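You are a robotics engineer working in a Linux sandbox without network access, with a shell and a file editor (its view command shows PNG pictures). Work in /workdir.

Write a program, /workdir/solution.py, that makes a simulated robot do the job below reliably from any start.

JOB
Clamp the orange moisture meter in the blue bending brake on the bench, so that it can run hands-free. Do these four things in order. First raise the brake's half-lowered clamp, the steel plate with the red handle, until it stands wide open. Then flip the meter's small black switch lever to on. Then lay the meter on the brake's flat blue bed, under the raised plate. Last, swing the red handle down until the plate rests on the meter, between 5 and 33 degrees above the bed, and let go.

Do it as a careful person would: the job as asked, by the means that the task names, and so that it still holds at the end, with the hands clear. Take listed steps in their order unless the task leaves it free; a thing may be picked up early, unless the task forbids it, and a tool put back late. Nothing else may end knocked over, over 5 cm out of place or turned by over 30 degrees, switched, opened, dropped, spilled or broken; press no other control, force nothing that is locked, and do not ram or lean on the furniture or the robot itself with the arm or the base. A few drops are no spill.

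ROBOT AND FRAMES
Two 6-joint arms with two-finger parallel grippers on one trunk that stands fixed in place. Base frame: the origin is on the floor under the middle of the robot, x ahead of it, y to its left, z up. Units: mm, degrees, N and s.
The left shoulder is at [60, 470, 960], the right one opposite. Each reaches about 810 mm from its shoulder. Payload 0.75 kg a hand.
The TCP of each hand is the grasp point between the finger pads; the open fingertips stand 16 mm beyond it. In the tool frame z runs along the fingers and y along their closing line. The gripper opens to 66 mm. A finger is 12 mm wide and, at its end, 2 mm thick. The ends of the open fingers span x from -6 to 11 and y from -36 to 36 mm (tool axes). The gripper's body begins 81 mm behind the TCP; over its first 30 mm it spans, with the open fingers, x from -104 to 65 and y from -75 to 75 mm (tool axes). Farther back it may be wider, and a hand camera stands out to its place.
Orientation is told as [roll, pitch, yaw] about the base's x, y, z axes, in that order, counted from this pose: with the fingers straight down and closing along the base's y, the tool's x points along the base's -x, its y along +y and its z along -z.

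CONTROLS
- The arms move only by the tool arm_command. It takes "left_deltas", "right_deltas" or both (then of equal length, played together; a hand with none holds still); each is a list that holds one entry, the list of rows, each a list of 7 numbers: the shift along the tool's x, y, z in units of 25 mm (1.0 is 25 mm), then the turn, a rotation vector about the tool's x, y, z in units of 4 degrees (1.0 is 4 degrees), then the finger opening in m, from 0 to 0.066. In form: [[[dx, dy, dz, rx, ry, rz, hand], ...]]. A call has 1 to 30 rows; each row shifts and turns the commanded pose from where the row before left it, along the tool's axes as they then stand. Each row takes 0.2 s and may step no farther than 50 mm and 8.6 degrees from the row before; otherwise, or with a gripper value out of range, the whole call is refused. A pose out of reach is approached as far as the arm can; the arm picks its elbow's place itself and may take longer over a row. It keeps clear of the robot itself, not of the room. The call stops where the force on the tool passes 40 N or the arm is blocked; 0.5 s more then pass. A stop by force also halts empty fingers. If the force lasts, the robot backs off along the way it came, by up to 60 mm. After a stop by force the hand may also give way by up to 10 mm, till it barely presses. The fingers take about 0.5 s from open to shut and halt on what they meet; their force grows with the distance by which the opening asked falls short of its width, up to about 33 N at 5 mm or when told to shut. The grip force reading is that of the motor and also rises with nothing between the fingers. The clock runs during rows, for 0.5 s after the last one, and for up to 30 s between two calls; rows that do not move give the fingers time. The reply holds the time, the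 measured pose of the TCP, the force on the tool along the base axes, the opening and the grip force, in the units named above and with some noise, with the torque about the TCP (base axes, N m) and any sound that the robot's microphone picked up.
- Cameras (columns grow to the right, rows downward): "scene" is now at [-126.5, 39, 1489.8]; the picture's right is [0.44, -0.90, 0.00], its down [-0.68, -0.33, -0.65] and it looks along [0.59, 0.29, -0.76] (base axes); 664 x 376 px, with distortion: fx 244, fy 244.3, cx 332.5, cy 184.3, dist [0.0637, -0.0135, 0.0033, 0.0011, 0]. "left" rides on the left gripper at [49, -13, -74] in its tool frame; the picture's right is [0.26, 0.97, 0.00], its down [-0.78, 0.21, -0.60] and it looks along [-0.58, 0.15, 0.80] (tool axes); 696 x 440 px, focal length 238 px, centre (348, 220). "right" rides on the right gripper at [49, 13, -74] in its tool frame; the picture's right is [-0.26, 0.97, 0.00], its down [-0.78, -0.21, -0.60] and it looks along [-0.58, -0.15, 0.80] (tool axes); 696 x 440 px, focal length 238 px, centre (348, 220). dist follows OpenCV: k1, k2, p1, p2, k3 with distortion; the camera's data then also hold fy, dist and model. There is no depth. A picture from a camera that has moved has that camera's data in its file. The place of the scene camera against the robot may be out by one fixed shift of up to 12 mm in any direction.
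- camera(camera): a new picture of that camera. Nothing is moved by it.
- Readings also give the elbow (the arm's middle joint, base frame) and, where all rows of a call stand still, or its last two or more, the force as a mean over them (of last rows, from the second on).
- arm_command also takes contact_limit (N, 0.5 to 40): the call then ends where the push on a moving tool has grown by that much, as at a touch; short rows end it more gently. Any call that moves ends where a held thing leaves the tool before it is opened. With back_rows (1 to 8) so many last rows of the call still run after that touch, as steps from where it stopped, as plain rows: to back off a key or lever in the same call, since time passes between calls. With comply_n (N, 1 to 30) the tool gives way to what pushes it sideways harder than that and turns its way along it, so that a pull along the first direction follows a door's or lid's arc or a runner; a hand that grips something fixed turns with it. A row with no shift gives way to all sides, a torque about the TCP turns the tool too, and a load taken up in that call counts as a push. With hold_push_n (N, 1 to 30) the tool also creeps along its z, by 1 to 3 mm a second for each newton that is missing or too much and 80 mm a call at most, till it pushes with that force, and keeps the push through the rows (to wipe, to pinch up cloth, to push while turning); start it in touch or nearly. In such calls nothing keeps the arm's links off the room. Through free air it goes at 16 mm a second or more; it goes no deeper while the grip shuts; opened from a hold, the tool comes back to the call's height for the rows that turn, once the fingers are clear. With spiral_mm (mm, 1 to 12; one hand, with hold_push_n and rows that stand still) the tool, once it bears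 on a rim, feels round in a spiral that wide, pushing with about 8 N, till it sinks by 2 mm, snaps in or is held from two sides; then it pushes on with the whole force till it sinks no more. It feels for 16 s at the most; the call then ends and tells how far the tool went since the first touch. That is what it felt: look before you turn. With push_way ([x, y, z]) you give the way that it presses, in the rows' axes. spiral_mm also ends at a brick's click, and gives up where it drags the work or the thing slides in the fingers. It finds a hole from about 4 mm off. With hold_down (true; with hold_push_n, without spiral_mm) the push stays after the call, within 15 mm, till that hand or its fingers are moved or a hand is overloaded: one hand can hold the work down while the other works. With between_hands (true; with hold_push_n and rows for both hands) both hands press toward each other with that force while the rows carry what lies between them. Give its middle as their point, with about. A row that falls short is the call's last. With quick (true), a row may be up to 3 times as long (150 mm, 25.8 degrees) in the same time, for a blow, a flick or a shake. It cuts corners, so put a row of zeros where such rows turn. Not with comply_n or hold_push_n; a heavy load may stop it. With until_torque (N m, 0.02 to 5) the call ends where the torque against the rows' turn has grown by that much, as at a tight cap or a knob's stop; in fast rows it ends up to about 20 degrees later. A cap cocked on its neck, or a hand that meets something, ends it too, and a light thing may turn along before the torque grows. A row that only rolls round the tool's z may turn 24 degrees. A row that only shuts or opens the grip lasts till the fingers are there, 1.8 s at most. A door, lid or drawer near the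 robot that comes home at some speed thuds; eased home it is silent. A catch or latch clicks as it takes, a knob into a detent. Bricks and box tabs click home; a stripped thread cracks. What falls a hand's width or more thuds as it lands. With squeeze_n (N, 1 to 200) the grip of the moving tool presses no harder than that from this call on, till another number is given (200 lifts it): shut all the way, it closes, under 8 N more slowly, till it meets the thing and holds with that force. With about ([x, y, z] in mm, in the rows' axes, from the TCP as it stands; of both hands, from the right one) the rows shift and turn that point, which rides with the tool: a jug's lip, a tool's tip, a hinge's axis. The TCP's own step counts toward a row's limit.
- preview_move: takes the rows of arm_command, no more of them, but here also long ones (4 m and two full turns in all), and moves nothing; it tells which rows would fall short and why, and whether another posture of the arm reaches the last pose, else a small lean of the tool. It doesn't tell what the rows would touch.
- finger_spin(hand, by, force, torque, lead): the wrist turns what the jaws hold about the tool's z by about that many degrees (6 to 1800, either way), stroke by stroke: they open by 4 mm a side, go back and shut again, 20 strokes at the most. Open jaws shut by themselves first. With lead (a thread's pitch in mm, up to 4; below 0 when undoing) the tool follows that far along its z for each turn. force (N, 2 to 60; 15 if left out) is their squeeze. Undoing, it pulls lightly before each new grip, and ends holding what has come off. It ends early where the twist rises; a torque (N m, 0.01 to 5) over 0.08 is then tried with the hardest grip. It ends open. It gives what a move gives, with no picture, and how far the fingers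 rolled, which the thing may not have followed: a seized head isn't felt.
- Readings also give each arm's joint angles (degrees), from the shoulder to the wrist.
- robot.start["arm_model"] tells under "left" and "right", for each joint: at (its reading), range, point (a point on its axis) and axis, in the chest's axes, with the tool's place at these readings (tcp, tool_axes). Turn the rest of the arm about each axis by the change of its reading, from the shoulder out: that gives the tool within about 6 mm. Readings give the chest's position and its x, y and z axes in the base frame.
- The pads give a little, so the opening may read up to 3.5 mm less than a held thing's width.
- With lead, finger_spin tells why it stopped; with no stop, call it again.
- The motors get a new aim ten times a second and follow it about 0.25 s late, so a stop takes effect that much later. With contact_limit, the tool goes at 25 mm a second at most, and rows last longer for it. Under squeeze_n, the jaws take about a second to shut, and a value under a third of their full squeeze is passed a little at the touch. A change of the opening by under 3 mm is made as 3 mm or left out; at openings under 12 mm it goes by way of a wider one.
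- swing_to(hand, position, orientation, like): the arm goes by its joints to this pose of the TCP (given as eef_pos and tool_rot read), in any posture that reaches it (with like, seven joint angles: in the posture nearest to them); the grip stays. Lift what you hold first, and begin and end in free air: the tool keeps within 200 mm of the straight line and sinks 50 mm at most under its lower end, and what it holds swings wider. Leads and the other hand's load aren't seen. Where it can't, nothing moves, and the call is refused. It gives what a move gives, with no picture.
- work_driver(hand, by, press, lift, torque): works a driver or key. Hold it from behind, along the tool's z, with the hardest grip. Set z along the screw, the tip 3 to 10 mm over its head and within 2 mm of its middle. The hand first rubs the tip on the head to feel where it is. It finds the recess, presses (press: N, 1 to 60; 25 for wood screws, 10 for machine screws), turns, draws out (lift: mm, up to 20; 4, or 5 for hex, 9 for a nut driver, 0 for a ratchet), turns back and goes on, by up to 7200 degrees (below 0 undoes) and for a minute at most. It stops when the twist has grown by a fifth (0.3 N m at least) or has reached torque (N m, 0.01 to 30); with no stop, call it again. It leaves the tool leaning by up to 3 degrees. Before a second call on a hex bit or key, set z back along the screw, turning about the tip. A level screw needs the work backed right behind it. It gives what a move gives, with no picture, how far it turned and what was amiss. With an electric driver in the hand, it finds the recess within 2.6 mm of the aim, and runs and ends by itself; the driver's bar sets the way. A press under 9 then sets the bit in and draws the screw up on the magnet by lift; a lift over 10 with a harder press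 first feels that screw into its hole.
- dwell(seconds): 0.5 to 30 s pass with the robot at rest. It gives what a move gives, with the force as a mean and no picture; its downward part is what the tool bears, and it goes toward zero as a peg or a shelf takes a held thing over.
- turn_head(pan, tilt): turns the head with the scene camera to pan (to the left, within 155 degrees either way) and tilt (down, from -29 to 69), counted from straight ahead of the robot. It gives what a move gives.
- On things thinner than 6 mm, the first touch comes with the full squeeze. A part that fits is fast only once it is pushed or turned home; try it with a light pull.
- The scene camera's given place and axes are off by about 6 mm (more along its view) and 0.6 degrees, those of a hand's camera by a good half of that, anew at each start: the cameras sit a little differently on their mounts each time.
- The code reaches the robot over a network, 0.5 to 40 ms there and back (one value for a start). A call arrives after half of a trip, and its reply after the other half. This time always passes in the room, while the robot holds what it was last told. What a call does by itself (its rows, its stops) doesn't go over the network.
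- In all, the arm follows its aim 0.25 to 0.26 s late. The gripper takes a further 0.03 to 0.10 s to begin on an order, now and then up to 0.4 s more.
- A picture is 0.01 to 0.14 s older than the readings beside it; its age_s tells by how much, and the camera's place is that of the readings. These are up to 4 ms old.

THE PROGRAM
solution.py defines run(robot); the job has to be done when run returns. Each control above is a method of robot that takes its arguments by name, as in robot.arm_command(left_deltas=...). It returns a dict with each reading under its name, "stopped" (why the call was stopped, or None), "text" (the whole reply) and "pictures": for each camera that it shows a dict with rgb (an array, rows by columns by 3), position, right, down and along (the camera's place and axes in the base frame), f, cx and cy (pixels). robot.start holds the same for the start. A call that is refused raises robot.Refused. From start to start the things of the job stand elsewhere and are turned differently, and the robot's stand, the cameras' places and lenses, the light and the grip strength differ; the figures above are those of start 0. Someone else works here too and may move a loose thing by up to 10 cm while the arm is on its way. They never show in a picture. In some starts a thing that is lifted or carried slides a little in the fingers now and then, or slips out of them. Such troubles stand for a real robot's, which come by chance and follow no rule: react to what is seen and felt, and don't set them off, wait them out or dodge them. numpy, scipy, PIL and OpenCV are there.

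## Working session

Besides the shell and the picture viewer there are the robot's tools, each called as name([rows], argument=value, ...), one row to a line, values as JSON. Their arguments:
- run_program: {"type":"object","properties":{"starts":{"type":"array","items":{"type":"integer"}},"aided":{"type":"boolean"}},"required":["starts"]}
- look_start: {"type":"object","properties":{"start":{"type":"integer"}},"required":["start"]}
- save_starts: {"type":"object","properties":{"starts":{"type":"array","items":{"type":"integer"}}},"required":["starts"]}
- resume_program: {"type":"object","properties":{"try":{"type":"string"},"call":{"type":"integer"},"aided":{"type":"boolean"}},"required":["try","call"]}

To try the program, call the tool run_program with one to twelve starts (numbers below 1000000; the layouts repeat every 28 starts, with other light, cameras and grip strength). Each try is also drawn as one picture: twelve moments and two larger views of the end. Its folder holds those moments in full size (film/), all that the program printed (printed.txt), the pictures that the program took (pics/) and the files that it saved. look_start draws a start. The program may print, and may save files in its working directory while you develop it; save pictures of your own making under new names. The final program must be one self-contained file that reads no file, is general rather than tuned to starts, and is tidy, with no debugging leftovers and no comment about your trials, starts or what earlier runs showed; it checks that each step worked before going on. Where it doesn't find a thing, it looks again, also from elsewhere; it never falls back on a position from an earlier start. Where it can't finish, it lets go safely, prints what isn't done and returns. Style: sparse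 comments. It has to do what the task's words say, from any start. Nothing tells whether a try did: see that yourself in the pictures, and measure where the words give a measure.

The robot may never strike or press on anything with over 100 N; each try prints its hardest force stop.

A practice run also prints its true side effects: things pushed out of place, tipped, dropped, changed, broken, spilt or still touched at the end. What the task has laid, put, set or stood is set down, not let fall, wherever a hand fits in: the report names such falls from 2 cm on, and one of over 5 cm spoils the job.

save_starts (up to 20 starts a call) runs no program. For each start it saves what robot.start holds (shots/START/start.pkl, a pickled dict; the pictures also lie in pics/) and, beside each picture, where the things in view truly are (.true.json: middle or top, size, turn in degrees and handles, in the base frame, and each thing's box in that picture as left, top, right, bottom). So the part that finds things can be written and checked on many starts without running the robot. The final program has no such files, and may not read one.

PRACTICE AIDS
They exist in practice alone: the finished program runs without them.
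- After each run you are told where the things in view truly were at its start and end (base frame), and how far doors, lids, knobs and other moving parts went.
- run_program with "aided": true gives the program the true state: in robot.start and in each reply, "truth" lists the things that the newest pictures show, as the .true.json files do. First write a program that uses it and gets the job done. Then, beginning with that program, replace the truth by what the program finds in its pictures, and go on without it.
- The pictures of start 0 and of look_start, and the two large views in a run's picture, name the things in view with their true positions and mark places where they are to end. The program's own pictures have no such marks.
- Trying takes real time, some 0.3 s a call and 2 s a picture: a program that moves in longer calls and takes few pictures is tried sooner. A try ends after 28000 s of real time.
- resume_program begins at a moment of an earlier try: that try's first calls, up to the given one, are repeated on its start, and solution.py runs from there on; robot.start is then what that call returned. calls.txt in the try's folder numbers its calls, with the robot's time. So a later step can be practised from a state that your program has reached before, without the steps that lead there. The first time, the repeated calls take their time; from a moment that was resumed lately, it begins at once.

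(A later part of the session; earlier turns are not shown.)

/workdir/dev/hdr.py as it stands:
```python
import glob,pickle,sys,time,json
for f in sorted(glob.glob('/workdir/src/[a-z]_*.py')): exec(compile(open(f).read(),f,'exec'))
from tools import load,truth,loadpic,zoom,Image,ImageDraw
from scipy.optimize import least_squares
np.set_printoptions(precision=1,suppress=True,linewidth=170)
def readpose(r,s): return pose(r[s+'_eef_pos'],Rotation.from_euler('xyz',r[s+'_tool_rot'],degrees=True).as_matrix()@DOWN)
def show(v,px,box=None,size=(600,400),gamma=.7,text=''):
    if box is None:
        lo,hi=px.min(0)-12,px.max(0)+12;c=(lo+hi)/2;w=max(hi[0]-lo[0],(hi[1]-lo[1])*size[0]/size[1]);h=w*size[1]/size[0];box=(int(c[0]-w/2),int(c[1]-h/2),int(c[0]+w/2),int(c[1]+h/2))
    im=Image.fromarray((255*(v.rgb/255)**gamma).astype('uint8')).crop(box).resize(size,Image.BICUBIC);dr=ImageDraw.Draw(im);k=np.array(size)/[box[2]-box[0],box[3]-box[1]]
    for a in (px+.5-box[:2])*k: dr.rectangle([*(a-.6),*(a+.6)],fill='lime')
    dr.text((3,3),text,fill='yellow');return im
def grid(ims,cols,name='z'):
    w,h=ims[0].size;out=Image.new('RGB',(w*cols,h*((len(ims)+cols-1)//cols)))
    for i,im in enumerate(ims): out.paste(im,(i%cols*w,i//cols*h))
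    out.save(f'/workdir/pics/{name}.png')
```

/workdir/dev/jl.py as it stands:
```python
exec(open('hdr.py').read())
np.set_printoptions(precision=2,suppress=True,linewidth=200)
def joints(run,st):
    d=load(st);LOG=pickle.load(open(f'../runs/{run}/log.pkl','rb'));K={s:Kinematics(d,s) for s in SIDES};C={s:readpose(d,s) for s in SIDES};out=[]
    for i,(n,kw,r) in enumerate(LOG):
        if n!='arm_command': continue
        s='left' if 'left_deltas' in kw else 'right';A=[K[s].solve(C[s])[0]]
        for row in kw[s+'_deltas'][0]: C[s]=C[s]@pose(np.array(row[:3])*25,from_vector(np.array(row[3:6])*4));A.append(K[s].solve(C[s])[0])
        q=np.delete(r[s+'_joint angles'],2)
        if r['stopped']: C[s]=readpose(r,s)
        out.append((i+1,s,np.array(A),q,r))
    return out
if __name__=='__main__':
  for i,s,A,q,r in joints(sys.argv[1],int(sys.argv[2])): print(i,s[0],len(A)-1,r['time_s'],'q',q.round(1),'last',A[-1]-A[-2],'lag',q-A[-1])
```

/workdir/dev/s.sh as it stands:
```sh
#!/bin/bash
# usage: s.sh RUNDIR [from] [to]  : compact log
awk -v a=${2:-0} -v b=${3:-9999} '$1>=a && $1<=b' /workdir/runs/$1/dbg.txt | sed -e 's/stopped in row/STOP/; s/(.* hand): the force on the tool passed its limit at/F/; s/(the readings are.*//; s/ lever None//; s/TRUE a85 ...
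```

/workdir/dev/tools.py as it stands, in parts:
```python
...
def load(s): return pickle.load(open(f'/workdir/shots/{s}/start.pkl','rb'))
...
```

```bash
cd /workdir; dev/s.sh 011_start42 | grep -E '==|!!|STOP|heard|SURVEY' | cut -c1-190
```

```text
2 SURVEY True be 52/0.75 br 198/0.70 cl 112/0.63 me 25/0.67 di 11/0.71 a35.7 (-207.9,-178.0,0.0|-8.6) TRUE a35.0 TRUE (-209.9,-178.4,0.0|-8.0) tilt0 sw-25
2 == swing 85.0
3 !! swing Trouble('no free way for the left arm')
4 == swing 85.0
26 SURVEY True be 52/0.77 br 204/0.74 cl 96/0.73 me 25/0.67 di 10/0.73 a85.2 (-208.0,-178.0,0.0|-8.3) TRUE (-209.9,-178.4,0.0|-8.0) tilt0 sw-25
26 == find_meter
27 SURVEY True be 52/0.77 br 204/0.74 cl 96/0.72 me 25/0.67 di 10/0.74 a85.3 (-208.0,-178.1,0.0|-8.2) TRUE (-209.9,-178.4,0.0|-8.0) tilt0 sw-25
27 == carry right g-10 t38 c+1 (-230.0,-145.0,0.0|-0.0)
27 == take right g-10 t38 c+1
37 == set_down (-230.0,-145.0,0.0|-0.0)
43 == let_go
48 == carry right g-22 t38 c+1 (-230.0,-145.0,0.0|-0.0)
48 == take right g-22 t38 c+1
58 == set_down (-230.0,-145.0,0.0|-0.0)
62 == let_go
67 == flip left g36 t-20 c-1 g-14 t46 c+1
67 == take left g36 t-20 c-1
81 == stroke right g-14 t46 c+1
84 r n 26 t 149.4 at [356.9 88. 901.9] F [5 5 0] o 0.0 STOP 23 F 40 N (the readin stopped in row 23 (right hand)=the force on the tool passed its limit at 40 N 
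89 == let_go
94 == carry right g-36 t38 c+1 (-215.0,-165.0,0.0|-0.0)
94 == take right g-36 t38 c+1
108 == set_down (-215.0,-165.0,0.0|-0.0)
113 == let_go
118 == carry right g-10 t38 c+1 (-230.0,-145.0,0.0|-0.0)
118 == take right g-10 t38 c+1
128 == set_down (-230.0,-145.0,0.0|-0.0)
134 == let_go
139 == flip left g36 t-20 c-1 g-14 t46 c+1
139 == take left g36 t-20 c-1
155 == stroke right g-14 t46 c+1
158 r n 24 t 267.5 at [356.6 86.7 902.4] F [7 7 1] o 0.0 STOP 23 F 40 N (the readin stopped in row 23 (right hand)=the force on the tool passed its limit at 40 N 
163 == let_go
168 == carry right g-22 t38 c+1 (-230.0,-145.0,0.0|-0.0)
168 == take right g-22 t38 c+1
183 == set_down (-230.0,-145.0,0.0|-0.0)
187 == let_go
192 == flip left g36 t-20 c-1 g-15 t50 c+1
192 == take left g36 t-20 c-1
208 == stroke right g-15 t50 c+1
212 r n 3 t 362.1 at [358.2 92.1 902.7] F [ 5 6 -1] o 0.0 STOP 3 F 40 N (the reading stopped in row 3 (right hand)=the force on the tool passed its limit at 40 N 
217 == let_go
224 == find_meter
225 SURVEY True be 52/0.75 br 197/0.73 cl 96/0.72 me 25/0.68 di 10/0.68 a85.3 (-208.4,-131.9,0.0|2.0) TRUE (-210.8,-131.5,0.0|2.0) tilt0 sw-24
225 == flip left g36 t-10 c-1 g-7 t23 c+1
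225 == take left g36 t-10 c-1
265 == stroke right g-7 t23 c+1
268 r n 27 t 455.4 at [348.4 120. 915.3] F [ -8 -30 3] o 0.0 heard=click
273 == let_go
278 == carry right g-36 t44 c+1 (-215.0,-165.0,0.0|-0.0)
278 == take right g-36 t44 c+1
292 == set_down (-215.0,-165.0,0.0|-0.0)
296 == let_go
301 == carry left g-36 t20 c+1 (-185.0,-225.0,0.0|-60.0)
301 == take left g-36 t20 c+1
350 !! carry Trouble("the left arm can't reach")
350 == set_down (-223.6,-243.0,0.0|-14.7)
354 == let_go
356 !! let_go Trouble("the left arm can't reach")
356 !! set_down Trouble("the left arm can't reach")
358 == find_meter
359 SURVEY True be 43/0.70 br 211/0.74 cl 96/0.71 me 29/0.72 di 12/0.78 a85.4 (-262.5,-270.2,0.0|-22.9) TRUE (-263.5,-270.0,0.0|-23.0) tilt0 sw25
359 == carry left g-10 t10 c+1 (-185.0,-225.0,0.0|-60.0)
359 == take left g-10 t10 c+1
375 == set_down (-185.0,-225.0,0.0|-60.0)
381 == let_go
386 == carry left g-10 t38 c+1 (-30.0,-138.0,100.0|-60.0)
386 == take left g-10 t38 c+1
406 == set_down (-30.0,-138.0,100.0|-60.0)
410 == let_go
415 == lower_clamp
415 == swing 17.0
434 SURVEY True be 52/0.76 br 196/0.73 cl 110/0.63 me 13/0.84 di 5/0.55 a17.9 (-29.7,-139.2,100.0|-62.0) TRUE a17.9 TRUE (-28.6,-137.2,100.0|-60.0) tilt0 sw25
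```

```bash
cd /workdir; dev/s.sh 011_start42 27 93 | cut -c1-215
```

```text
27 SURVEY True be 52/0.77 br 204/0.74 cl 96/0.72 me 25/0.67 di 10/0.74 a85.3 (-208.0,-178.1,0.0|-8.2) TRUE (-209.9,-178.4,0.0|-8.0) tilt0 sw-25
27 == carry right g-10 t38 c+1 (-230.0,-145.0,0.0|-0.0)
27 == take right g-10 t38 c+1
28 r n 27 t 67.1 at [361.2 45. 937.1] F [ -9 -14 1] o 65.9 
29 LOOK r [-2.5 -3.4 2.9 0.9 0.4 0.3] be 100/0.90 br 141/0.60 me 120/0.76 di 61/0.91 a85.3 (-210.8,-178.5,0.0|-7.5) tcp [ 11.7 -64.4 79.3] t39 off TRUE (-209.9,-178.4,0.0|-8.0) tilt0 sw-25
30 r n 7 t 69.3 at [351. 67.2 923. ] F [-11 -18 -1] o 65.9 
31 r n 5 t 70.8 at [353.6 80.8 906.1] F [-11 -18 1] o 65.9 
32 LOOK r [ 0.4 1.1 1.2 -0.5 0.1 0.2] be 96/0.89 br 137/0.53 me 160/0.75 di 83/0.94 a85.3 (-210.6,-178.4,0.0|-7.6) tcp [ 1.6 -25.1 46.6] t38 off TRUE (-209.9,-178.4,0.0|-8.0) tilt0 sw-25
33 r n 8 t 73.2 at [354.3 97.3 879. ] F [-11 -19 2] o 65.9 
34 r n 5 t 74.9 at [354.9 98.3 879.4] F [-11 -19 0] o 55.4 
35 LOOK r held [ 0.4 -0.1 0.4 0.2 -0. -0.2] be 54/0.88 br 112/0.64 me 139/0.58 di 110/0.91 a85.3 (-209.6,-177.7,1.3|-7.8) tcp [ 0.1 -9.4 17.9] t37 off TRUE (-209.9,-177.4,0.0|-8.0) tilt0 sw-25
36 r n 14 t 78.4 at [334.8 130.2 888.7] F [-13 -23 -2] o 55.4 
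37 LOOK r held [-1.1 0.5 -2.4 -0.5 0.9 0.2] be 16/0.94 br 88/0.69 me 139/0.61 di 110/0.81 a85.3 (-232.9,-145.5,7.6|0.2) tcp [ 0.2 -9.5 17.9] t37 off TRUE (-231.0,-144.5,8.0|0.0) tilt1 sw-25
37 == set_down (-230.0,-145.0,0.0|-0.0)
38 r n 5 t 80.1 at [335.4 130. 877.3] F [5 8 2] o 55.4 
39 r n 2 t 81.0 at [335.6 130.9 877. ] F [13 23 1] o 55.4 
40 r n 2 t 82.0 at [336.2 129.8 877.6] F [-2 -2 -6] o 55.4 
41 LOOK r held [ 0.5 -0.2 0.2 -0.1 0.6 0.2] be 49/0.88 br 88/0.67 me 139/0.57 di 110/0.90 a85.3 (-229.7,-146.5,-0.8|0.1) tcp [ 0.2 -9.4 17.9] t37 off TRUE (-229.0,-145.5,0.0|0.0) tilt1 sw-25
42 r n 3 t 83.3 at [338.5 130.8 877.5] F [15 24 0] o 55.4 
43 LOOK r held [-0.1 -0.4 0.2 -0.2 -0.1 0. ] be 48/0.90 br 90/0.66 me 142/0.57 di 110/0.91 a85.3 (-227.8,-145.7,-0.8|-0.1) tcp [ 0.1 -9.5 17.8] t38 off TRUE (-227.0,-144.5,0.0|0.0) tilt1 sw-25
43 == let_go
44 r n 1 t 84.2 at [344.3 127.6 878.1] F [ 3 5 -1] o 55.4 
45 r n 5 t 86.4 at [343.9 127.8 878.2] F [2 4 1] o 65.9 
46 r n 8 t 88.5 at [353.7 107.1 898.3] F [12 18 -5] o 65.9 
47 r n 9 t 90.8 at [344. 81.1 939.3] F [12 21 -2] o 65.9 
48 LOOK r [ 0.2 -0.5 1.5 0.7 -1.5 -0.2] be 117/0.87 br 245/0.59 me 122/0.83 di 63/0.92 a85.3 (-216.2,-151.2,0.0|0.4) tcp [ -6.4 -53.6 80.1] t39 off TRUE (-215.0,-150.5,0.0|0.0) tilt0 sw-25
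48 == carry right g-22 t38 c+1 (-230.0,-145.0,0.0|-0.0)
48 == take right g-22 t38 c+1
49 r n 2 t 92.0 at [350.9 66.3 940.6] F [13 20 -1] o 65.9 
50 LOOK r [-0.1 -0.3 0.1 0.4 -0.1 -0. ] be 114/0.88 br 212/0.56 me 116/0.79 di 63/0.93 a85.3 (-216.3,-150.8,0.0|0.4) tcp [ 0.2 -68.7 79.9] t38 off TRUE (-215.0,-150.5,0.0|0.0) tilt0 sw-25
51 r n 6 t 94.0 at [351.4 82.9 926.9] F [-12 -19 1] o 65.9 
52 r n 5 t 95.5 at [350.8 97.2 904.4] F [-13 -19 1] o 65.9 
53 LOOK r [-0.3 1.2 0.2 -0.4 0.2 0.1] be 100/0.85 br 182/0.55 me 148/0.75 di 85/0.93 a85.3 (-216.4,-150.8,0.0|0.4) tcp [ 0.3 -36.4 44. ] t38 off TRUE (-215.0,-150.5,0.0|0.0) tilt0 sw-25
54 r n 7 t 97.7 at [349.2 113.6 882.3] F [ -9 -16 2] o 65.9 
55 r n 5 t 99.4 at [349.5 114.9 882.1] F [-13 -21 2] o 55.4 
56 LOOK r held [-0.4 -0.6 -1.9 0.1 0.5 -0.1] be 45/0.86 br 142/0.57 me 124/0.64 di 101/0.91 a85.3 (-217.4,-149.8,-1.8|0.2) tcp [ 0.2 -21.2 21.6] t38 off TRUE (-216.0,-149.5,0.0|0.0) tilt0 sw-25
57 r n 5 t 101.2 at [336.1 118.6 889.7] F [17 27 -6] o 55.4 
58 LOOK r held [-0.3 0.7 -0.8 -0.3 -0.1 -0. ] be 58/0.71 br 142/0.59 me 126/0.69 di 101/0.83 a85.3 (-230.6,-145.1,6.4|-0.2) tcp [ 0.3 -21.2 21.5] t38 off TRUE (-229.0,-144.5,7.0|0.0) tilt1 sw-25
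58 == set_down (-230.0,-145.0,0.0|-0.0)
59 r n 3 t 102.5 at [335.6 119.8 888.2] F [16 26 -5] o 55.4 
60 LOOK r held [-0.1 -0.4 0.2 0.1 -0.4 -0.1] be 55/0.87 br 142/0.58 me 126/0.67 di 101/0.82 a85.3 (-230.5,-144.7,6.2|0.1) tcp [ 0.3 -21.2 21.7] t38 off TRUE (-229.0,-144.5,8.0|0.0) tilt1 sw-25
61 r n 3 t 103.8 at [339.3 118.2 880.4] F [-13 -19 2] o 55.4 
62 LOOK r held [-0.1 -0.3 0.1 -0.1 -0.1 0.2] be 51/0.87 br 128/0.59 me 126/0.63 di 101/0.91 a85.3 (-227.0,-146.2,-1.7|-0.3) tcp [ 0.3 -21.2 21.7] t38 off TRUE (-225.0,-145.5,0.0|0.0) tilt0 sw-25
62 == let_go
63 r n 1 t 104.8 at [339.5 118. 880.5] F [ 8 13 -1] o 55.4 
64 r n 5 t 107.5 at [338.9 118.2 880.5] F [1 4 0] o 65.9 
65 r n 8 t 109.7 at [340.5 101.3 913.2] F [13 22 -4] o 65.9 
66 r n 8 t 111.8 at [338.5 74.3 940.4] F [13 20 -2] o 65.9 
67 LOOK r [ 0.5 -0.9 1.9 0.5 -0.3 0. ] be 112/0.87 br 223/0.60 me 120/0.78 di 61/0.92 a85.3 (-226.0,-145.7,0.0|0.0) tcp [ -1.4 -66.4 81.7] t39 off TRUE (-225.0,-145.5,0.0|0.0) tilt0 sw-25
67 == flip left g36 t-20 c-1 g-14 t46 c+1
67 == take left g36 t-20 c-1
68 r n 28 t 118.2 at [ 188.1 -407.9 1157.7] F [5 5 9] o 65.9 
69 l n 29 t 124.7 at [347.8 207.9 954.4] F [-2 -2 4] o 65.8 
70 LOOK l [3.5 4.3 2.8 4.1 1.7 4.5] be 72/0.93 br 203/0.68 me 97/0.75 di 68/0.91 a85.3 (-225.7,-145.4,0.0|-0.1) tcp [10.9 72.1 96.5] t-16 off TRUE (-225.0,-145.5,0.0|0.0) tilt0 sw-25
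71 l n 6 t 126.6 at [339.1 194. 924.7] F [4 0 7] o 65.8 
72 l n 4 t 128.0 at [339.7 183.5 905.9] F [2 0 7] o 65.8 
73 LOOK l [-0.3 0.1 -0.4 -0.3 0.1 0.2] be 76/0.94 br 138/0.63 me 126/0.69 di 94/0.91 a85.3 (-225.7,-146.2,0.0|0.1) tcp [-0.9 44.3 44.8] t-20 off TRUE (-225.0,-145.5,0.0|0.0) tilt0 sw-25
74 l n 6 t 129.9 at [342.2 176.1 881.7] F [ 4 -2 7] o 65.8 
75 l n 5 t 131.6 at [342.2 175.3 881.8] F [1 0 8] o 55.5 
76 LOOK l held [ 0.3 0.5 -0.4 -0.1 0.3 -0.1] be 58/0.95 br 93/0.72 me 97/0.69 di 89/0.87 a85.3 (-224.1,-146.6,0.6|-0.8) tcp [-0.1 37. 20. ] t-20 off TRUE (-223.1,-145.5,0.0|-1.0) tilt0 sw-25
77 l n 1 t 132.5 at [342.5 175.7 881.4] F [-3 5 12] o 55.5 
78 r n 27 t 138.5 at [363.9 12.1 967.1] F [-14 -14 -1] o 65.9 
79 LOOK r [ 1.5 1.7 1.4 0.2 0.3 -0.4] be 101/0.83 br 339/0.70 me 74/0.71 di 35/0.85 a85.3 (-224.2,-146.2,0.0|-0.7) tcp [ 24.5 -125.3 107.9] t46 off TRUE (-223.1,-146.5,0.0|-1.0) tilt0 sw-25
80 r n 7 t 140.6 at [354.6 48.3 930.6] F [-13 -16 2] o 65.9 
81 LOOK r [ 0.6 -1. -0.8 0.2 0.6 -0.1] be 104/0.85 br 224/0.63 me 86/0.68 di 48/0.78 a85.3 (-223.9,-147.1,0.0|-0.9) tcp [ 14.1 -90.9 69.1] t46 off TRUE (-223.1,-146.5,0.0|-1.0) tilt0 sw-25
81 == stroke right g-14 t46 c+1
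82 r n 5 t 142.8 at [355.7 49.4 931.3] F [-13 -14 0] o 0.0 
83 r n 5 t 144.3 at [346.1 66.4 913.5] F [-13 -16 2] o 0.0 
84 r n 26 t 149.4 at [356.9 88. 901.9] F [5 5 0] o 0.0 STOP 23 F 40 N (the readin stopped in row 23 (right hand)=the force on the tool passed its limit at 40 N 
85 r n 9 t 151.7 at [369.3 53.2 906.1] F [16 19 -5] o 0.0 
86 r n 8 t 153.8 at [380.5 14.3 942.8] F [16 16 -5] o 0.0 
87 r n 5 t 156.2 at [380.5 14.2 942.8] F [0 0 0] o 65.9 
88 r n 27 t 162.1 at [ 192.7 -413.5 1155.7] F [6 6 9] o 65.9 
89 LOOK l held [ 1.5 -0.3 1. -0.5 0.6 0.4] be 57/0.95 br 97/0.71 me 98/0.68 di 91/0.87 a85.3 (-216.9,-143.2,1.9|1.1) tcp [-0.1 36.9 19.8] t-20 off TRUE (-217.9,-142.5,0.0|1.0) tilt0 sw-24
89 == let_go
90 l n 1 t 163.0 at [352.2 183.5 882.6] F [-7 2 -8] o 55.5 
91 l n 5 t 164.7 at [353.6 184. 883.2] F [-3 1 -6] o 65.9 
92 l n 6 t 166.4 at [360.5 197.6 911.4] F [ -2 0 -10] o 65.9 
93 l n 6 t 168.1 at [352.7 207.6 949.6] F [ 0 -7 -15] o 65.9 
```

```bash
cd /workdir; dev/s.sh 011_start42 296 360 | cut -c1-215
```

```text
296 LOOK r held [-0.2 0. -0.2 0.1 -0.3 -0. ] be 48/0.89 br 123/0.59 me 115/0.63 di 71/0.87 a85.3 (-215.3,-163.7,1.4|-0.4) tcp [ 0.2 -35.2 21. ] t42 ON TRUE (-213.0,-161.5,2.0|0.0) tilt1 sw25
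296 == let_go
297 r n 1 t 507.3 at [350.5 86.2 881.8] F [ 6 8 -1] o 55.4 
298 r n 5 t 509.8 at [351.1 85.2 881. ] F [ 0 -1 0] o 65.9 
299 r n 8 t 512.0 at [352.7 68. 909. ] F [12 19 -5] o 65.9 
300 r n 8 t 514.1 at [348.6 33.3 934.7] F [ 8 12 -6] o 65.9 
301 LOOK r [1.4 1. 1. 0.3 0.5 0. ] be 104/0.90 br 177/0.59 me 103/0.74 di 58/0.93 a85.3 (-214.1,-162.4,0.0|1.1) tcp [ -4.1 -88.6 75. ] t44 ON TRUE (-212.9,-161.5,0.0|1.0) tilt0 sw25
301 == carry left g-36 t20 c+1 (-185.0,-225.0,0.0|-60.0)
301 == take left g-36 t20 c+1
302 r n 26 t 520.1 at [ 195.3 -415.1 1157.9] F [6 5 9] o 65.9 
303 l n 30 t 526.7 at [ 350. 112. 1041.2] F [-13 19 -7] o 65.9 
304 l n 7 t 528.6 at [360.6 60.2 953.2] F [-16 27 -5] o 65.9 
305 LOOK l [-2.9 -0.9 -1.8 -1.9 -3.2 -0.3] be 72/0.82 br 284/0.58 me 102/0.82 di 36/0.90 a85.3 (-213.8,-162.4,0.0|1.1) tcp [ 3.8 -63.8 90.7] t18 TRUE (-212.9,-161.5,0.0|1.0) tilt0 sw25
306 l n 6 t 530.6 at [373.9 73.6 935.4] F [ 16 -23 5] o 65.9 
307 l n 8 t 532.8 at [359. 74.9 914.9] F [ 15 -22 2] o 65.9 
308 l n 3 t 533.9 at [358.6 75.2 913.6] F [ 16 -23 1] o 65.9 
309 l n 3 t 535.0 at [358.7 74.9 915.6] F [ 16 -23 1] o 65.9 
310 LOOK l [-0.1 0.2 0.5 0.2 0.2 -0.2] be 70/0.83 br 242/0.53 me 119/0.83 di 47/0.93 a85.3 (-213.7,-162.0,0.0|0.8) tcp [ 5.3 -48.4 55.3] t19 TRUE (-212.9,-161.5,0.0|1.0) tilt0 sw25
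311 l n 3 t 536.4 at [358.5 75. 916.2] F [ 8 -11 -1] o 65.9 
312 l n 3 t 537.5 at [359.1 75.9 916. ] F [ 16 -26 2] o 65.9 
313 l n 3 t 538.6 at [359.3 75.3 916.8] F [ 13 -19 -1] o 65.9 
314 l n 4 t 539.9 at [360.1 67. 946.3] F [-17 27 -7] o 65.9 
315 l n 7 t 541.9 at [357.4 74.5 913.4] F [ 6 -10 5] o 65.9 
316 l n 3 t 543.0 at [357.7 73.6 915.4] F [ 15 -24 2] o 65.9 
317 l n 3 t 544.1 at [357.6 73.9 916.1] F [ 8 -12 -2] o 65.9 
318 LOOK l [ 0.2 -0.1 -0.3 0. 0.1 0. ] be 68/0.83 br 237/0.52 me 118/0.83 di 47/0.89 a85.3 (-213.5,-162.2,0.0|0.7) tcp [ 4.4 -49.6 55.2] t19 TRUE (-212.9,-161.5,0.0|1.0) tilt0 sw25
319 l n 3 t 545.5 at [357.5 74.4 917.1] F [ 18 -27 2] o 65.9 
320 l n 3 t 546.6 at [357.4 75.5 917.2] F [ 3 -5 5] o 65.9 
321 l n 3 t 547.7 at [358.3 75.8 917.6] F [-4 7 2] o 65.9 
322 l n 4 t 549.0 at [359.7 68.4 935.8] F [-18 27 -6] o 65.9 
323 l n 7 t 551.0 at [357.6 75.9 914.7] F [ 18 -27 1] o 65.9 
324 l n 2 t 551.9 at [357.5 75.8 914.7] F [-3 2 0] o 65.9 
325 l n 2 t 552.8 at [357.4 75.9 914.6] F [ 5 -8 3] o 65.9 
326 LOOK l [ 0.2 -0.1 -0. -0. 0. 0. ] be 67/0.83 br 239/0.53 me 121/0.82 di 47/0.92 a85.3 (-213.6,-162.2,0.0|0.8) tcp [ 4.1 -47.5 53.8] t19 ON TRUE (-212.9,-161.5,0.0|1.0) tilt0 sw25
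327 l n 2 t 554.0 at [357. 76.5 913.5] F [-12 18 -3] o 65.9 
328 l n 2 t 554.9 at [358.6 76.9 913.4] F [ 4 -6 4] o 65.9 
329 l n 2 t 555.8 at [358.6 76.9 913.3] F [-6 9 1] o 65.9 
330 l n 5 t 557.3 at [359.7 69.3 934. ] F [-18 27 -6] o 65.9 
331 l n 7 t 559.2 at [357.1 75.1 913.8] F [ 17 -28 1] o 65.9 
332 l n 2 t 560.2 at [356.5 76.2 912. ] F [-7 10 -1] o 65.9 
333 l n 2 t 561.1 at [356.5 76.3 911.9] F [-2 3 2] o 65.9 
334 LOOK l [-0.3 0.3 -0.1 -0.1 0.1 -0.1] be 69/0.84 br 224/0.54 me 122/0.80 di 48/0.91 a85.3 (-213.6,-162.0,0.0|0.7) tcp [ 2.9 -47. 51.1] t19 ON TRUE (-212.9,-161.5,0.0|1.0) tilt0 sw25
335 l n 9 t 563.6 at [359.9 82.5 907. ] F [ 14 -23 14] o 65.8 
336 l n 9 t 566.0 at [359.5 68.8 933.3] F [-17 27 -6] o 65.9 
337 l n 6 t 567.7 at [356.2 76.1 911.8] F [ 18 -27 1] o 65.9 
338 l n 2 t 568.6 at [356.3 75.6 911.6] F [ 18 -26 1] o 65.9 
339 l n 2 t 569.5 at [354.8 77.3 907.3] F [ 9 -13 4] o 65.9 
340 LOOK l [-0.1 -0.2 0. 0.1 -0.3 0.2] be 67/0.85 br 214/0.52 me 122/0.80 di 46/0.91 a85.3 (-214.4,-160.4,0.0|0.7) tcp [ 2.1 -47.9 46.6] t20 TRUE (-213.9,-160.5,0.0|1.0) tilt0 sw25
341 l n 9 t 572.1 at [356.6 90.4 885.7] F [ 16 -26 -1] o 65.9 
342 l n 3 t 573.2 at [355.8 90.4 885.3] F [-2 5 0] o 65.9 
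343 l n 2 t 574.1 at [355.8 90.3 885. ] F [ 4 -6 6] o 65.9 
344 l n 2 t 575.1 at [356.7 90.5 883.4] F [ 1 -1 5] o 65.9 
345 l n 5 t 576.8 at [356.6 90.7 883. ] F [ 2 -2 8] o 55.5 
346 LOOK l held [-0.1 0.1 -0.6 0. 0.1 -0.3] be 60/0.80 br 169/0.63 me 103/0.58 di 51/0.76 a85.3 (-210.9,-159.4,0.3|2.7) tcp [ -0.7 -35.3 21.5] t20 TRUE (-210.7,-159.5,0.0|3.0) tilt0 sw25
347 l n 8 t 579.1 at [346.8 65.2 897.8] F [-15 26 -4] o 55.5 
348 LOOK l held [-0.4 -1. -1.2 -0.7 0.3 0.3] be 55/0.89 br 124/0.56 me 101/0.68 di 51/0.71 a85.3 (-217.1,-186.1,14.4|-4.0) tcp [ -0.6 -35.2 21.5] t19 TRUE (-216.5,-184.5,15.0|-4.0) tilt0 sw25
349 l n 19 t 583.7 at [333.5 9.1 905.5] F [-15 31 -6] o 55.5 
350 LOOK l held [-0.5 -0.8 0.4 0.7 -1.1 0.1] be 67/0.76 br 0/0.00 me 101/0.77 di 51/0.72 a85.3 (-223.6,-243.0,23.8|-14.7) tcp [ -0.5 -35.4 21.5] t20 TRUE (-222.7,-241.3,24.0|-15.0) tilt0 sw25
350 !! carry Trouble("the left arm can't reach")
350 == set_down (-223.6,-243.0,0.0|-14.7)
351 l n 6 t 584.8 at [339.1 4.1 928.9] F [-9 17 -3] o 55.5 left hand out of reach, approached as far as the arm can=row 1 (row 1: the arm is stretched; short by 13.0 mm and 2.0 degrees)
352 LOOK l held [-0.2 -0.5 0.2 0. -0. 0.2] be 84/0.71 br 0/0.00 me 103/0.74 di 51/0.72 a85.3 (-217.8,-248.5,45.9|-13.7) tcp [ -0.6 -35.4 21.5] t20 TRUE (-216.6,-246.3,42.0|-14.0) tilt3 sw25
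353 l n 18 t 589.1 at [314.1 -7.4 881.9] F [-15 33 -5] o 55.5 
354 LOOK l held [ 0.5 0.2 -0.1 -0. 0.1 -0. ] be 52/0.73 br 0/0.00 me 100/0.77 di 51/0.74 a85.3 (-241.9,-259.0,-0.3|-15.9) tcp [ -0.4 -34.9 21.7] t18 TRUE (-240.8,-257.2,0.0|-16.0) tilt0 sw25
354 == let_go
355 l n 1 t 590.0 at [295.7 -20. 881.1] F [ 11 -23 6] o 55.5 
356 l n 5 t 591.9 at [293.4 -20.9 878.9] F [ 11 -24 3] o 65.9 
356 !! let_go Trouble("the left arm can't reach")
356 !! set_down Trouble("the left arm can't reach")
357 l n 30 t 598.5 at [ 103.1 274.9 1169.7] F [ 6 -10 8] o 65.9 
358 l n 10 t 601.0 at [ 184.6 390.8 1138.3] F [ 4 -5 12] o 65.9 
358 == find_meter
359 SURVEY True be 43/0.70 br 211/0.74 cl 96/0.71 me 29/0.72 di 12/0.78 a85.4 (-262.5,-270.2,0.0|-22.9) TRUE (-263.5,-270.0,0.0|-23.0) tilt0 sw25
359 == carry left g-10 t10 c+1 (-185.0,-225.0,0.0|-60.0)
359 == take left g-10 t10 c+1
360 l n 30 t 610.7 at [ 221.4 51.7 1035.5] F [-10 18 -7] o 65.9 
```

```bash
cd /workdir/dev; python3 - <<'E'
import pickle
L=pickle.load(open('../runs/011_start42/log.pkl','rb'))
print(L[350][2]['text'][:1500])
print([k for k in L[350][2]])
E
python3 jl.py 011_start42 14 | awk '($1>=28 && $1<=47) || ($1>=78 && $1<=87) || ($1>=303 && $1<=317)|| ($1>=345 && $1<=357)'
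```

```text
time_s: 584.8
left_eef_pos: [346.6, 10.2, 929.4]
left_tool_rot: [0.1, 18.8, -109.3]
left_force: [-8.7, 16.7, -3.3]
left_wrist_torque: [-0.38, -0.17, -0.09]
left_opening: 55.5
left_grasp_force: 33.0
left_joint angles: [63.0, 60.9, 0.0, 16.7, -15.0, 114.8, -51.1]
left_elbow: [191.9, 211.0, 1054.0]
left hand out of reach, approached as far as the arm can: row 1 (row 1: the arm is stretched; short by 13.0 mm and 2.0 degrees)
right_eef_pos: [195.0, -413.1, 1153.9]
right_tool_rot: [0.5, -17.1, 24.4]
right_force: [0.9, 0.3, 1.0]
right_wrist_torque: [0.01, -0.02, -0.01]
right_opening: 65.9
right_grasp_force: 0.0
right_joint angles: [20.8, -47.1, 0.0, 109.9, 1.5, 100.2, -3.2]
right_elbow: [-106.9, -534.1, 1207.9]
left joints allow a turn about the tool's z of: [120.0, -220.0]
chest position: [0.0, 0.1, 960.0]
chest axes: [[1.0, 0.0, 0.0], [0.0, 1.0, 0.0], [0.0, 0.0, 1.0]]
head pan, tilt: [33.7, 50.0]
stops so far: 3, the hardest at 40 N
['stopped', 'text', 'time_s', 'left_eef_pos', 'left_tool_rot', 'left_force', 'left_wrist_torque', 'left_opening', 'left_grasp_force', 'left_joint angles', 'left_elbow', 'left hand out of reach, approached as far as the arm can', 'right_eef_pos', 'right_tool_rot', 'right_force', 'right_wrist_torque', 'right_opening', 'right_grasp_force', 'right_joint angles', 'right_elbow', "left joints allow a turn about the tool's z of", 'chest position', 'chest axes', 'head pan, tilt', 'stops so far', 'truth']
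28 r 27 67.1 q [ 54.6  29.6  79.2  25.1  39.  137.7] last [0. 0. 0. 0. 0. 0.] lag [ 0.06  0.15  0.73 -1.07 -0.12  0.1 ]
30 r 7 69.3 q [ 56.9  34.4  73.8  22.8  39.5 141. ] last [0. 0. 0. 0. 0. 0.] lag [ 0.03 -0.18  0.9  -1.08 -0.39  0.54]
31 r 5 70.8 q [ 57.3  38.3  70.4  23.8  39.1 140.9] last [0. 0. 0. 0. 0. 0.] lag [-0.2   0.04  0.48 -0.93  0.36  0.39]
33 r 8 73.2 q [ 58.2  43.   67.4  23.7  37.  140.9] last [ 0.11  0.54 -0.33  0.01 -0.32 -0.02] lag [-0.21  0.34 -0.1  -1.12  1.02  0.57]
34 r 5 74.9 q [ 58.2  43.1  67.4  23.7  36.6 140.7] last [0. 0. 0. 0. 0. 0.] lag [-0.21  0.44 -0.1  -1.12  0.62  0.37]
36 r 14 78.4 q [ 60.3  48.6  54.7  24.   46.3 138. ] last [0. 0. 0. 0. 0. 0.] lag [-0.08  0.55  0.45 -1.05  0.22  0.55]
38 r 5 80.1 q [ 60.3  48.7  56.6  24.5  43.5 137. ] last [0. 0. 0. 0. 0. 0.] lag [-0.04  1.23 -0.65 -0.98  0.81  0.58]
39 r 2 81.0 q [ 60.3  48.6  56.9  24.9  42.8 136.8] last [0. 0. 0. 0. 0. 0.] lag [ 0.01  1.81 -0.47 -0.52  0.33  0.4 ]
40 r 2 82.0 q [ 60.3  48.6  56.7  24.2  43.4 136.8] last [0. 0. 0. 0. 0. 0.] lag [ 0.06  2.39  0.44 -0.51  0.13  0.23]
42 r 3 83.3 q [ 60.3  48.5  57.2  24.4  42.1 136.6] last [ 0.05 -0.11  0.41  0.1  -0.68 -0.11] lag [-0.1   2.61 -1.21 -0.82  1.16  0.36]
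44 r 1 84.2 q [ 59.7  48.5  57.3  24.5  42.  136.5] last [-0.69  1.14 -1.2  -0.22  0.89  0.16] lag [-0.01  1.47  0.08 -0.51  0.18  0.1 ]
45 r 5 86.4 q [ 59.7  48.5  57.3  24.8  42.  136.4] last [0. 0. 0. 0. 0. 0.] lag [-0.01  1.47  0.08 -0.21  0.18  0.  ]
46 r 8 88.5 q [ 57.9  44.2  61.2  24.8  43.2 136.1] last [0. 0. 0. 0. 0. 0.] lag [ 0.22  3.1  -0.8  -0.94  0.19  0.54]
47 r 9 90.8 q [ 57.1  35.4  69.3  25.7  43.8 133.9] last [0. 0. 0. 0. 0. 0.] lag [ 0.26  2.7  -0.41 -1.28 -0.15  0.66]
78 r 27 138.5 q [43.9 31.8 75.6 52.5 60.3 91.4] last [0. 0. 0. 0. 0. 0.] lag [ 0.04 -0.15  0.37 -1.14  0.43  0.19]
80 r 7 140.6 q [47.5 37.7 72.8 53.9 55.6 92. ] last [0. 0. 0. 0. 0. 0.] lag [-0.23 -0.16  0.67 -0.59  0.33 -0.12]
82 r 5 142.8 q [47.6 37.8 72.4 53.9 55.4 92.3] last [0. 0. 0. 0. 0. 0.] lag [-0.13 -0.06  0.27 -0.59  0.13  0.18]
83 r 5 144.3 q [49.9 40.4 70.8 53.3 53.  92.8] last [0. 0. 0. 0. 0. 0.] lag [-0.18 -0.2   1.07 -0.32 -0.05 -0.43]
84 r 26 149.4 q [50.8 46.8 60.1 48.7 55.5 99.3] last [ 0.08  0.26 -0.5  -0.14  0.1   0.28] lag [-1.74 -0.53  3.31 -1.17 -0.12 -1.73]
85 r 9 151.7 q [47.2 41.5 70.3 53.6 53.5 91.3] last [0. 0. 0. 0. 0. 0.] lag [ 0.01  1.63 -0.42  0.01  0.12  0.12]
86 r 8 153.8 q [43.2 34.7 75.4 53.3 57.4 90.1] last [0. 0. 0. 0. 0. 0.] lag [ 0.12  1.49 -0.17  0.65 -0.53 -0.12]
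87 r 5 156.2 q [43.2 34.7 75.5 53.3 57.4 90.1] last [0. 0. 0. 0. 0. 0.] lag [ 0.12  1.49 -0.07  0.65 -0.53 -0.12]
303 l 30 526.7 q [ 56.8  30.4  52.4 -15.8 109.5 -89.9] last [ 0.25  2.68 -1.9   0.7  -0.12  8.52] lag [-2.69 -1.45 -3.15 -1.25  3.13  0.15]
304 l 7 528.6 q [ 57.9  47.7  38.5 -12.8 109.9 -39.2] last [0. 0. 0. 0. 0. 0.] lag [-3.08 -0.25 -5.6  -1.1   4.25 -0.3 ]
306 l 6 530.6 q [ 54.8  47.8  41.2 -10.9 107.6 -37. ] last [0. 0. 0. 0. 0. 0.] lag [-2.8   0.77 -5.35 -1.    3.75  0.28]
307 l 8 532.8 q [ 56.2  45.6  49.4 -10.8 102.6 -36.6] last [0. 0. 0. 0. 0. 0.] lag [-3.02  0.92 -4.91 -0.9   3.5   0.72]
308 l 3 533.9 q [ 56.2  45.6  49.8 -10.9 102.4 -38.1] last [0. 0. 0. 0. 0. 0.] lag [-3.02  1.04 -4.51 -0.91  3.3   0.89]
309 l 3 535.0 q [ 56.3  45.3  49.8 -10.8 102.4 -37. ] last [0. 0. 0. 0. 0. 0.] lag [-2.92  0.86 -4.51 -0.81  3.3   0.24]
311 l 3 536.4 q [ 56.3  45.3  49.8 -10.8 102.3 -36.7] last [0. 0. 0. 0. 0. 0.] lag [-2.95  1.03 -5.2  -0.65  3.83  0.54]
312 l 3 537.5 q [ 56.3  45.2  50.  -11.1 102.2 -36.8] last [0. 0. 0. 0. 0. 0.] lag [-2.95  1.1  -5.   -0.79  3.73  0.74]
313 l 3 538.6 q [ 56.3  45.   50.1 -11.1 102.  -37. ] last [0. 0. 0. 0. 0. 0.] lag [-2.95  0.97 -4.9  -0.93  3.53  0.74]
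314 l 4 539.9 q [ 56.6  45.4  43.5 -11.1 106.7 -38. ] last [0. 0. 0. 0. 0. 0.] lag [-3.02 -1.22 -3.85 -0.98  3.03  0.71]
315 l 7 541.9 q [ 56.5  45.3  50.3 -10.9 102.  -36.9] last [0. 0. 0. 0. 0. 0.] lag [-2.75 -1.02 -4.69 -0.92  3.53  0.62]
316 l 3 543.0 q [ 56.5  45.3  49.9 -10.9 102.1 -36.9] last [0. 0. 0. 0. 0. 0.] lag [-2.75  1.14 -5.1  -0.86  3.63  0.72]
317 l 3 544.1 q [ 56.5  45.2  50.  -10.9 102.1 -36.9] last [0. 0. 0. 0. 0. 0.] lag [-2.75  1.21 -5.   -0.81  3.63  0.82]
345 l 5 576.8 q [ 55.6  43.8  59.3 -11.1  95.3 -36.6] last [0. 0. 0. 0. 0. 0.] lag [-3.11 -2.08 -2.88 -0.6   2.59  0.61]
347 l 8 579.1 q [ 58.6  46.4  51.5 -12.4 100.  -41.5] last [0. 0. 0. 0. 0. 0.] lag [-3.23 -1.1  -3.51 -0.83  3.01  0.66]
349 l 19 583.7 q [ 63.5  59.   25.4 -14.8 110.9 -50.5] last [0. 0. 0. 0. 0. 0.] lag [-3.33  1.92 -9.12 -1.3   5.52 -0.64]
351 l 6 584.8 q [ 63.   60.9  16.7 -15.  114.8 -51.1] last [0. 0. 0. 0. 0. 0.] lag [-2.02  0.83 -7.68 -3.21  5.32 -1.97]
353 l 18 589.1 q [ 65.1  59.3  28.9 -11.8 106.5 -48.6] last [ 0.01  0.4   0.23  0.15 -0.21  0.09] lag [-2.17 -1.42 -2.65 -2.94  3.01 -0.73]
355 l 1 590.0 q [ 67.3  58.4  30.6 -11.2 104.6 -48.5] last [ 2.43 -1.61  1.59  1.16 -2.36  0.24] lag [-2.4  -0.71 -2.54 -3.51  3.47 -0.87]
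356 l 5 591.9 q [ 67.4  57.7  32.2 -10.6 103.2 -48.1] last [0. 0. 0. 0. 0. 0.] lag [-2.3  -1.41 -0.94 -2.91  2.07 -0.47]
357 l 30 598.5 q [ 47.6 -26.4  98.9  29.8 114.9   9.1] last [-0.82 -2.44  2.5   2.49  1.33  2.77] lag [-0.02 -0.79 -4.44 -1.84  1.72  2.52]
```

```bash
cd /workdir/dev; python3 jl.py 011_start42 14 | awk '$2=="l" && (($1>=69 && $1<=96) || ($1>=140 && $1<=172) || ($1>=193 && $1<=232))' | sed 's/last.*lag/lag/'; python3 - <<'E'
import pickle
L=pickle.load(open('../runs/011_start42/log.pkl','rb'))
print(L[83][2]['stopped'])
for i in (82,83,84,85,88): print(i+1,L[i][2].get('left_joint angles'),L[i][2].get('left_force'),L[i][2].get('right_force'))
E
```

```text
69 l 29 124.7 q [ 34.    3.8 107.7  15.4  60.7 117.4] lag [ 0.45 -0.27 -0.43 -0.84 -0.18 -1.25]
71 l 6 126.6 q [ 35.3   6.1 112.3  21.6  53.1 109.5] lag [-0.37 -0.46 -0.05 -1.21  0.36  0.38]
72 l 4 128.0 q [ 36.6   8.9 112.7  22.6  49.5 108.6] lag [-0.24 -0.3  -0.04 -0.88  0.16  0.07]
74 l 6 129.9 q [ 37.6  12.4 112.8  22.8  45.8 108.5] lag [-0.47 -0.31 -0.37 -1.16  0.5   0.22]
75 l 5 131.6 q [ 37.6  12.4 112.9  23.   45.5 108.3] lag [-0.47 -0.31 -0.27 -0.96  0.2   0.02]
77 l 1 132.5 q [ 37.6  12.4 112.9  23.   45.5 108.3] lag [-0.37 -0.76 -0.3  -1.01  0.84  0.18]
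90 l 1 163.0 q [ 36.2  12.5 112.7  22.6  45.8 109.8] lag [-0.6   0.02  0.22 -0.87  0.46  0.13]
91 l 5 164.7 q [ 36.   12.5 112.5  22.5  45.8 110. ] lag [-0.8   0.02  0.02 -0.97  0.46  0.33]
92 l 6 166.4 q [ 33.7   9.3 110.8  21.1  51.1 112.7] lag [-0.75  0.68 -0.09 -0.56  0.71  0.25]
93 l 6 168.1 q [ 32.9   4.1 109.7  20.   57.5 111.4] lag [ 0.03  1.25  0.11 -0.18  0.2   0.31]
95 l 30 175.0 q [ 32.2 -32.5 110.6  25.2  97.7 -14.9] lag [-0.07  0.03 -0.65 -0.18  0.47  0.51]
96 l 6 176.7 q [ 24.5 -46.5 110.1  -0.1  99.9  -0.1] lag [-0.54 -0.24  0.13 -0.24  0.14 -0.26]
141 l 28 241.1 q [ 34.3   1.3 110.9  20.5  56.9 110.6] lag [-0.67 -1.22 -0.9  -0.46  0.59  0.05]
143 l 5 242.9 q [ 35.    6.1 112.1  21.1  53.4 110.2] lag [-1.13 -1.54 -0.49 -0.97  0.78  0.51]
144 l 4 244.2 q [ 36.8   8.9 112.2  21.7  50.5 110.1] lag [-1.1  -1.51 -0.73 -1.27  1.12  1.15]
146 l 6 246.2 q [ 38.2  12.3 113.3  22.8  45.3 108.9] lag [-1.02 -1.33 -0.92 -1.45  0.97  1.28]
147 l 5 247.9 q [ 38.2  12.4 113.4  23.   45.2 108.5] lag [-1.02 -1.23 -0.82 -1.25  0.87  0.88]
149 l 1 248.9 q [ 38.2  12.4 113.4  23.3  44.9 108.3] lag [-1.16 -1.94 -0.87 -1.17  1.34  1.28]
164 l 1 280.8 q [ 37.2  12.5 113.1  23.1  45.2 108.7] lag [-1.27 -0.78 -0.55 -1.12  1.37  1.1 ]
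165 l 5 282.5 q [ 36.9  12.4 113.   23.4  45.2 108.7] lag [-1.57 -0.88 -0.65 -0.82  1.37  1.1 ]
166 l 6 284.2 q [ 34.9   8.5 111.6  21.8  49.6 110.5] lag [-1.14 -0.52 -0.51 -0.86  0.9   1.01]
167 l 6 285.9 q [ 33.4   3.1 110.3  20.5  57.6 111.4] lag [-1.24 -0.59 -0.55 -0.58  1.17  1.43]
169 l 30 292.8 q [ 32.1 -38.2 106.8  18.7  78.2   6.2] lag [-0.32 -0.14 -2.06 -0.37  0.34  1.55]
170 l 5 294.3 q [ 25.8 -45.  108.7   0.5  99.5  -0.2] lag [-0.35 -0.59 -2.12 -0.05  0.72  1.34]
194 l 26 334.5 q [ 34.    1.7 111.7  20.2  57.8 111.4] lag [-1.08 -2.35 -1.75 -0.24  1.69  0.77]
196 l 5 336.2 q [ 35.4   5.5 113.   21.3  52.4 111.6] lag [-1.67 -2.69 -1.26 -0.74  1.28  1.13]
197 l 4 337.5 q [ 36.8   8.3 113.3  22.   49.9 110.5] lag [-1.7  -2.49 -1.19 -0.75  1.65  1.22]
199 l 6 339.5 q [ 38.1  11.3 114.2  22.4  44.9 110.1] lag [-1.86 -2.78 -1.19 -1.21  1.79  1.21]
200 l 5 341.2 q [ 38.1  11.3 114.2  22.6  44.6 110. ] lag [-1.86 -2.78 -1.19 -1.01  1.49  1.11]
202 l 1 342.1 q [ 38.2  11.3 114.3  22.7  44.2 110. ] lag [-1.64 -2.92 -1.37 -0.93  1.85  1.58]
218 l 1 376.3 q [ 36.5  10.9 114.6  21.6  44.  112.4] lag [-2.3  -1.62 -0.96 -1.15  1.62  2.44]
219 l 5 378.0 q [ 36.4  10.7 114.6  21.5  44.  112.6] lag [-2.4  -1.82 -0.96 -1.25  1.62  2.64]
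220 l 6 379.7 q [ 34.2   6.  113.7  19.4  48.2 114.9] lag [-2.34 -1.67 -0.65 -0.81  1.03  2.1 ]
221 l 6 381.4 q [ 33.9   1.6 111.5  19.5  56.  114.4] lag [-1.29 -0.52 -0.82  0.26  0.66  1.45]
223 l 30 388.2 q [ 29.  -42.9 107.5   8.5  89.1   5.9] lag [-0.72 -1.49 -3.01 -0.66  1.07  3.56]
224 l 3 389.5 q [ 25.8 -45.7 108.1  -0.3 101.1   1.9] lag [-0.54 -1.22 -3.19 -0.02  1.81  3.57]
226 l 27 398.5 q [ 35.3   6.6 103.4   8.8  65.1 120.5] lag [-2.52 -3.42 -1.84 -0.23  2.43  1.24]
228 l 5 400.2 q [ 37.1   7.7 106.3   9.6  58.3 122.5] lag [-2.79 -3.37 -1.97 -0.76  2.34  1.75]
229 l 4 401.6 q [ 38.3   9.5 108.3  10.2  54.4 121. ] lag [-2.95 -3.63 -1.42 -0.45  1.74  1.73]
230 l 2 402.5 q [ 38.5   9.6 107.8   9.4  55.3 122.1] lag [-2.75 -3.53 -0.75 -0.43  1.76  1.76]
231 l 2 403.4 q [ 38.5   9.6 107.7   9.7  55.2 122.1] lag [-2.75 -3.53 -0.81 -1.01  2.18  2.29]
stopped in row 23 (right hand): the force on the tool passed its limit at 40 N (the readings are from after the stop); the commanded pose is now the measured one
83 [37.6, 12.5, 0.0, 112.9, 23.3, 45.4, 108.2] [-2.3, 3.9, 12.7] [-12.7, -16.3, 1.9]
84 [36.8, 12.5, 0.0, 112.9, 22.9, 45.3, 109.0] [0.7, 2.1, 0.6] [5.1, 5.1, 0.4]
85 [36.8, 12.5, 0.0, 112.9, 22.9, 45.3, 109.0] [0.8, 0.3, 0.9] [15.8, 19.2, -4.7]
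86 [36.9, 12.5, 0.0, 112.9, 22.8, 45.3, 109.0] [0.4, 0.1, -0.5] [16.1, 15.8, -4.7]
89 None None None
```

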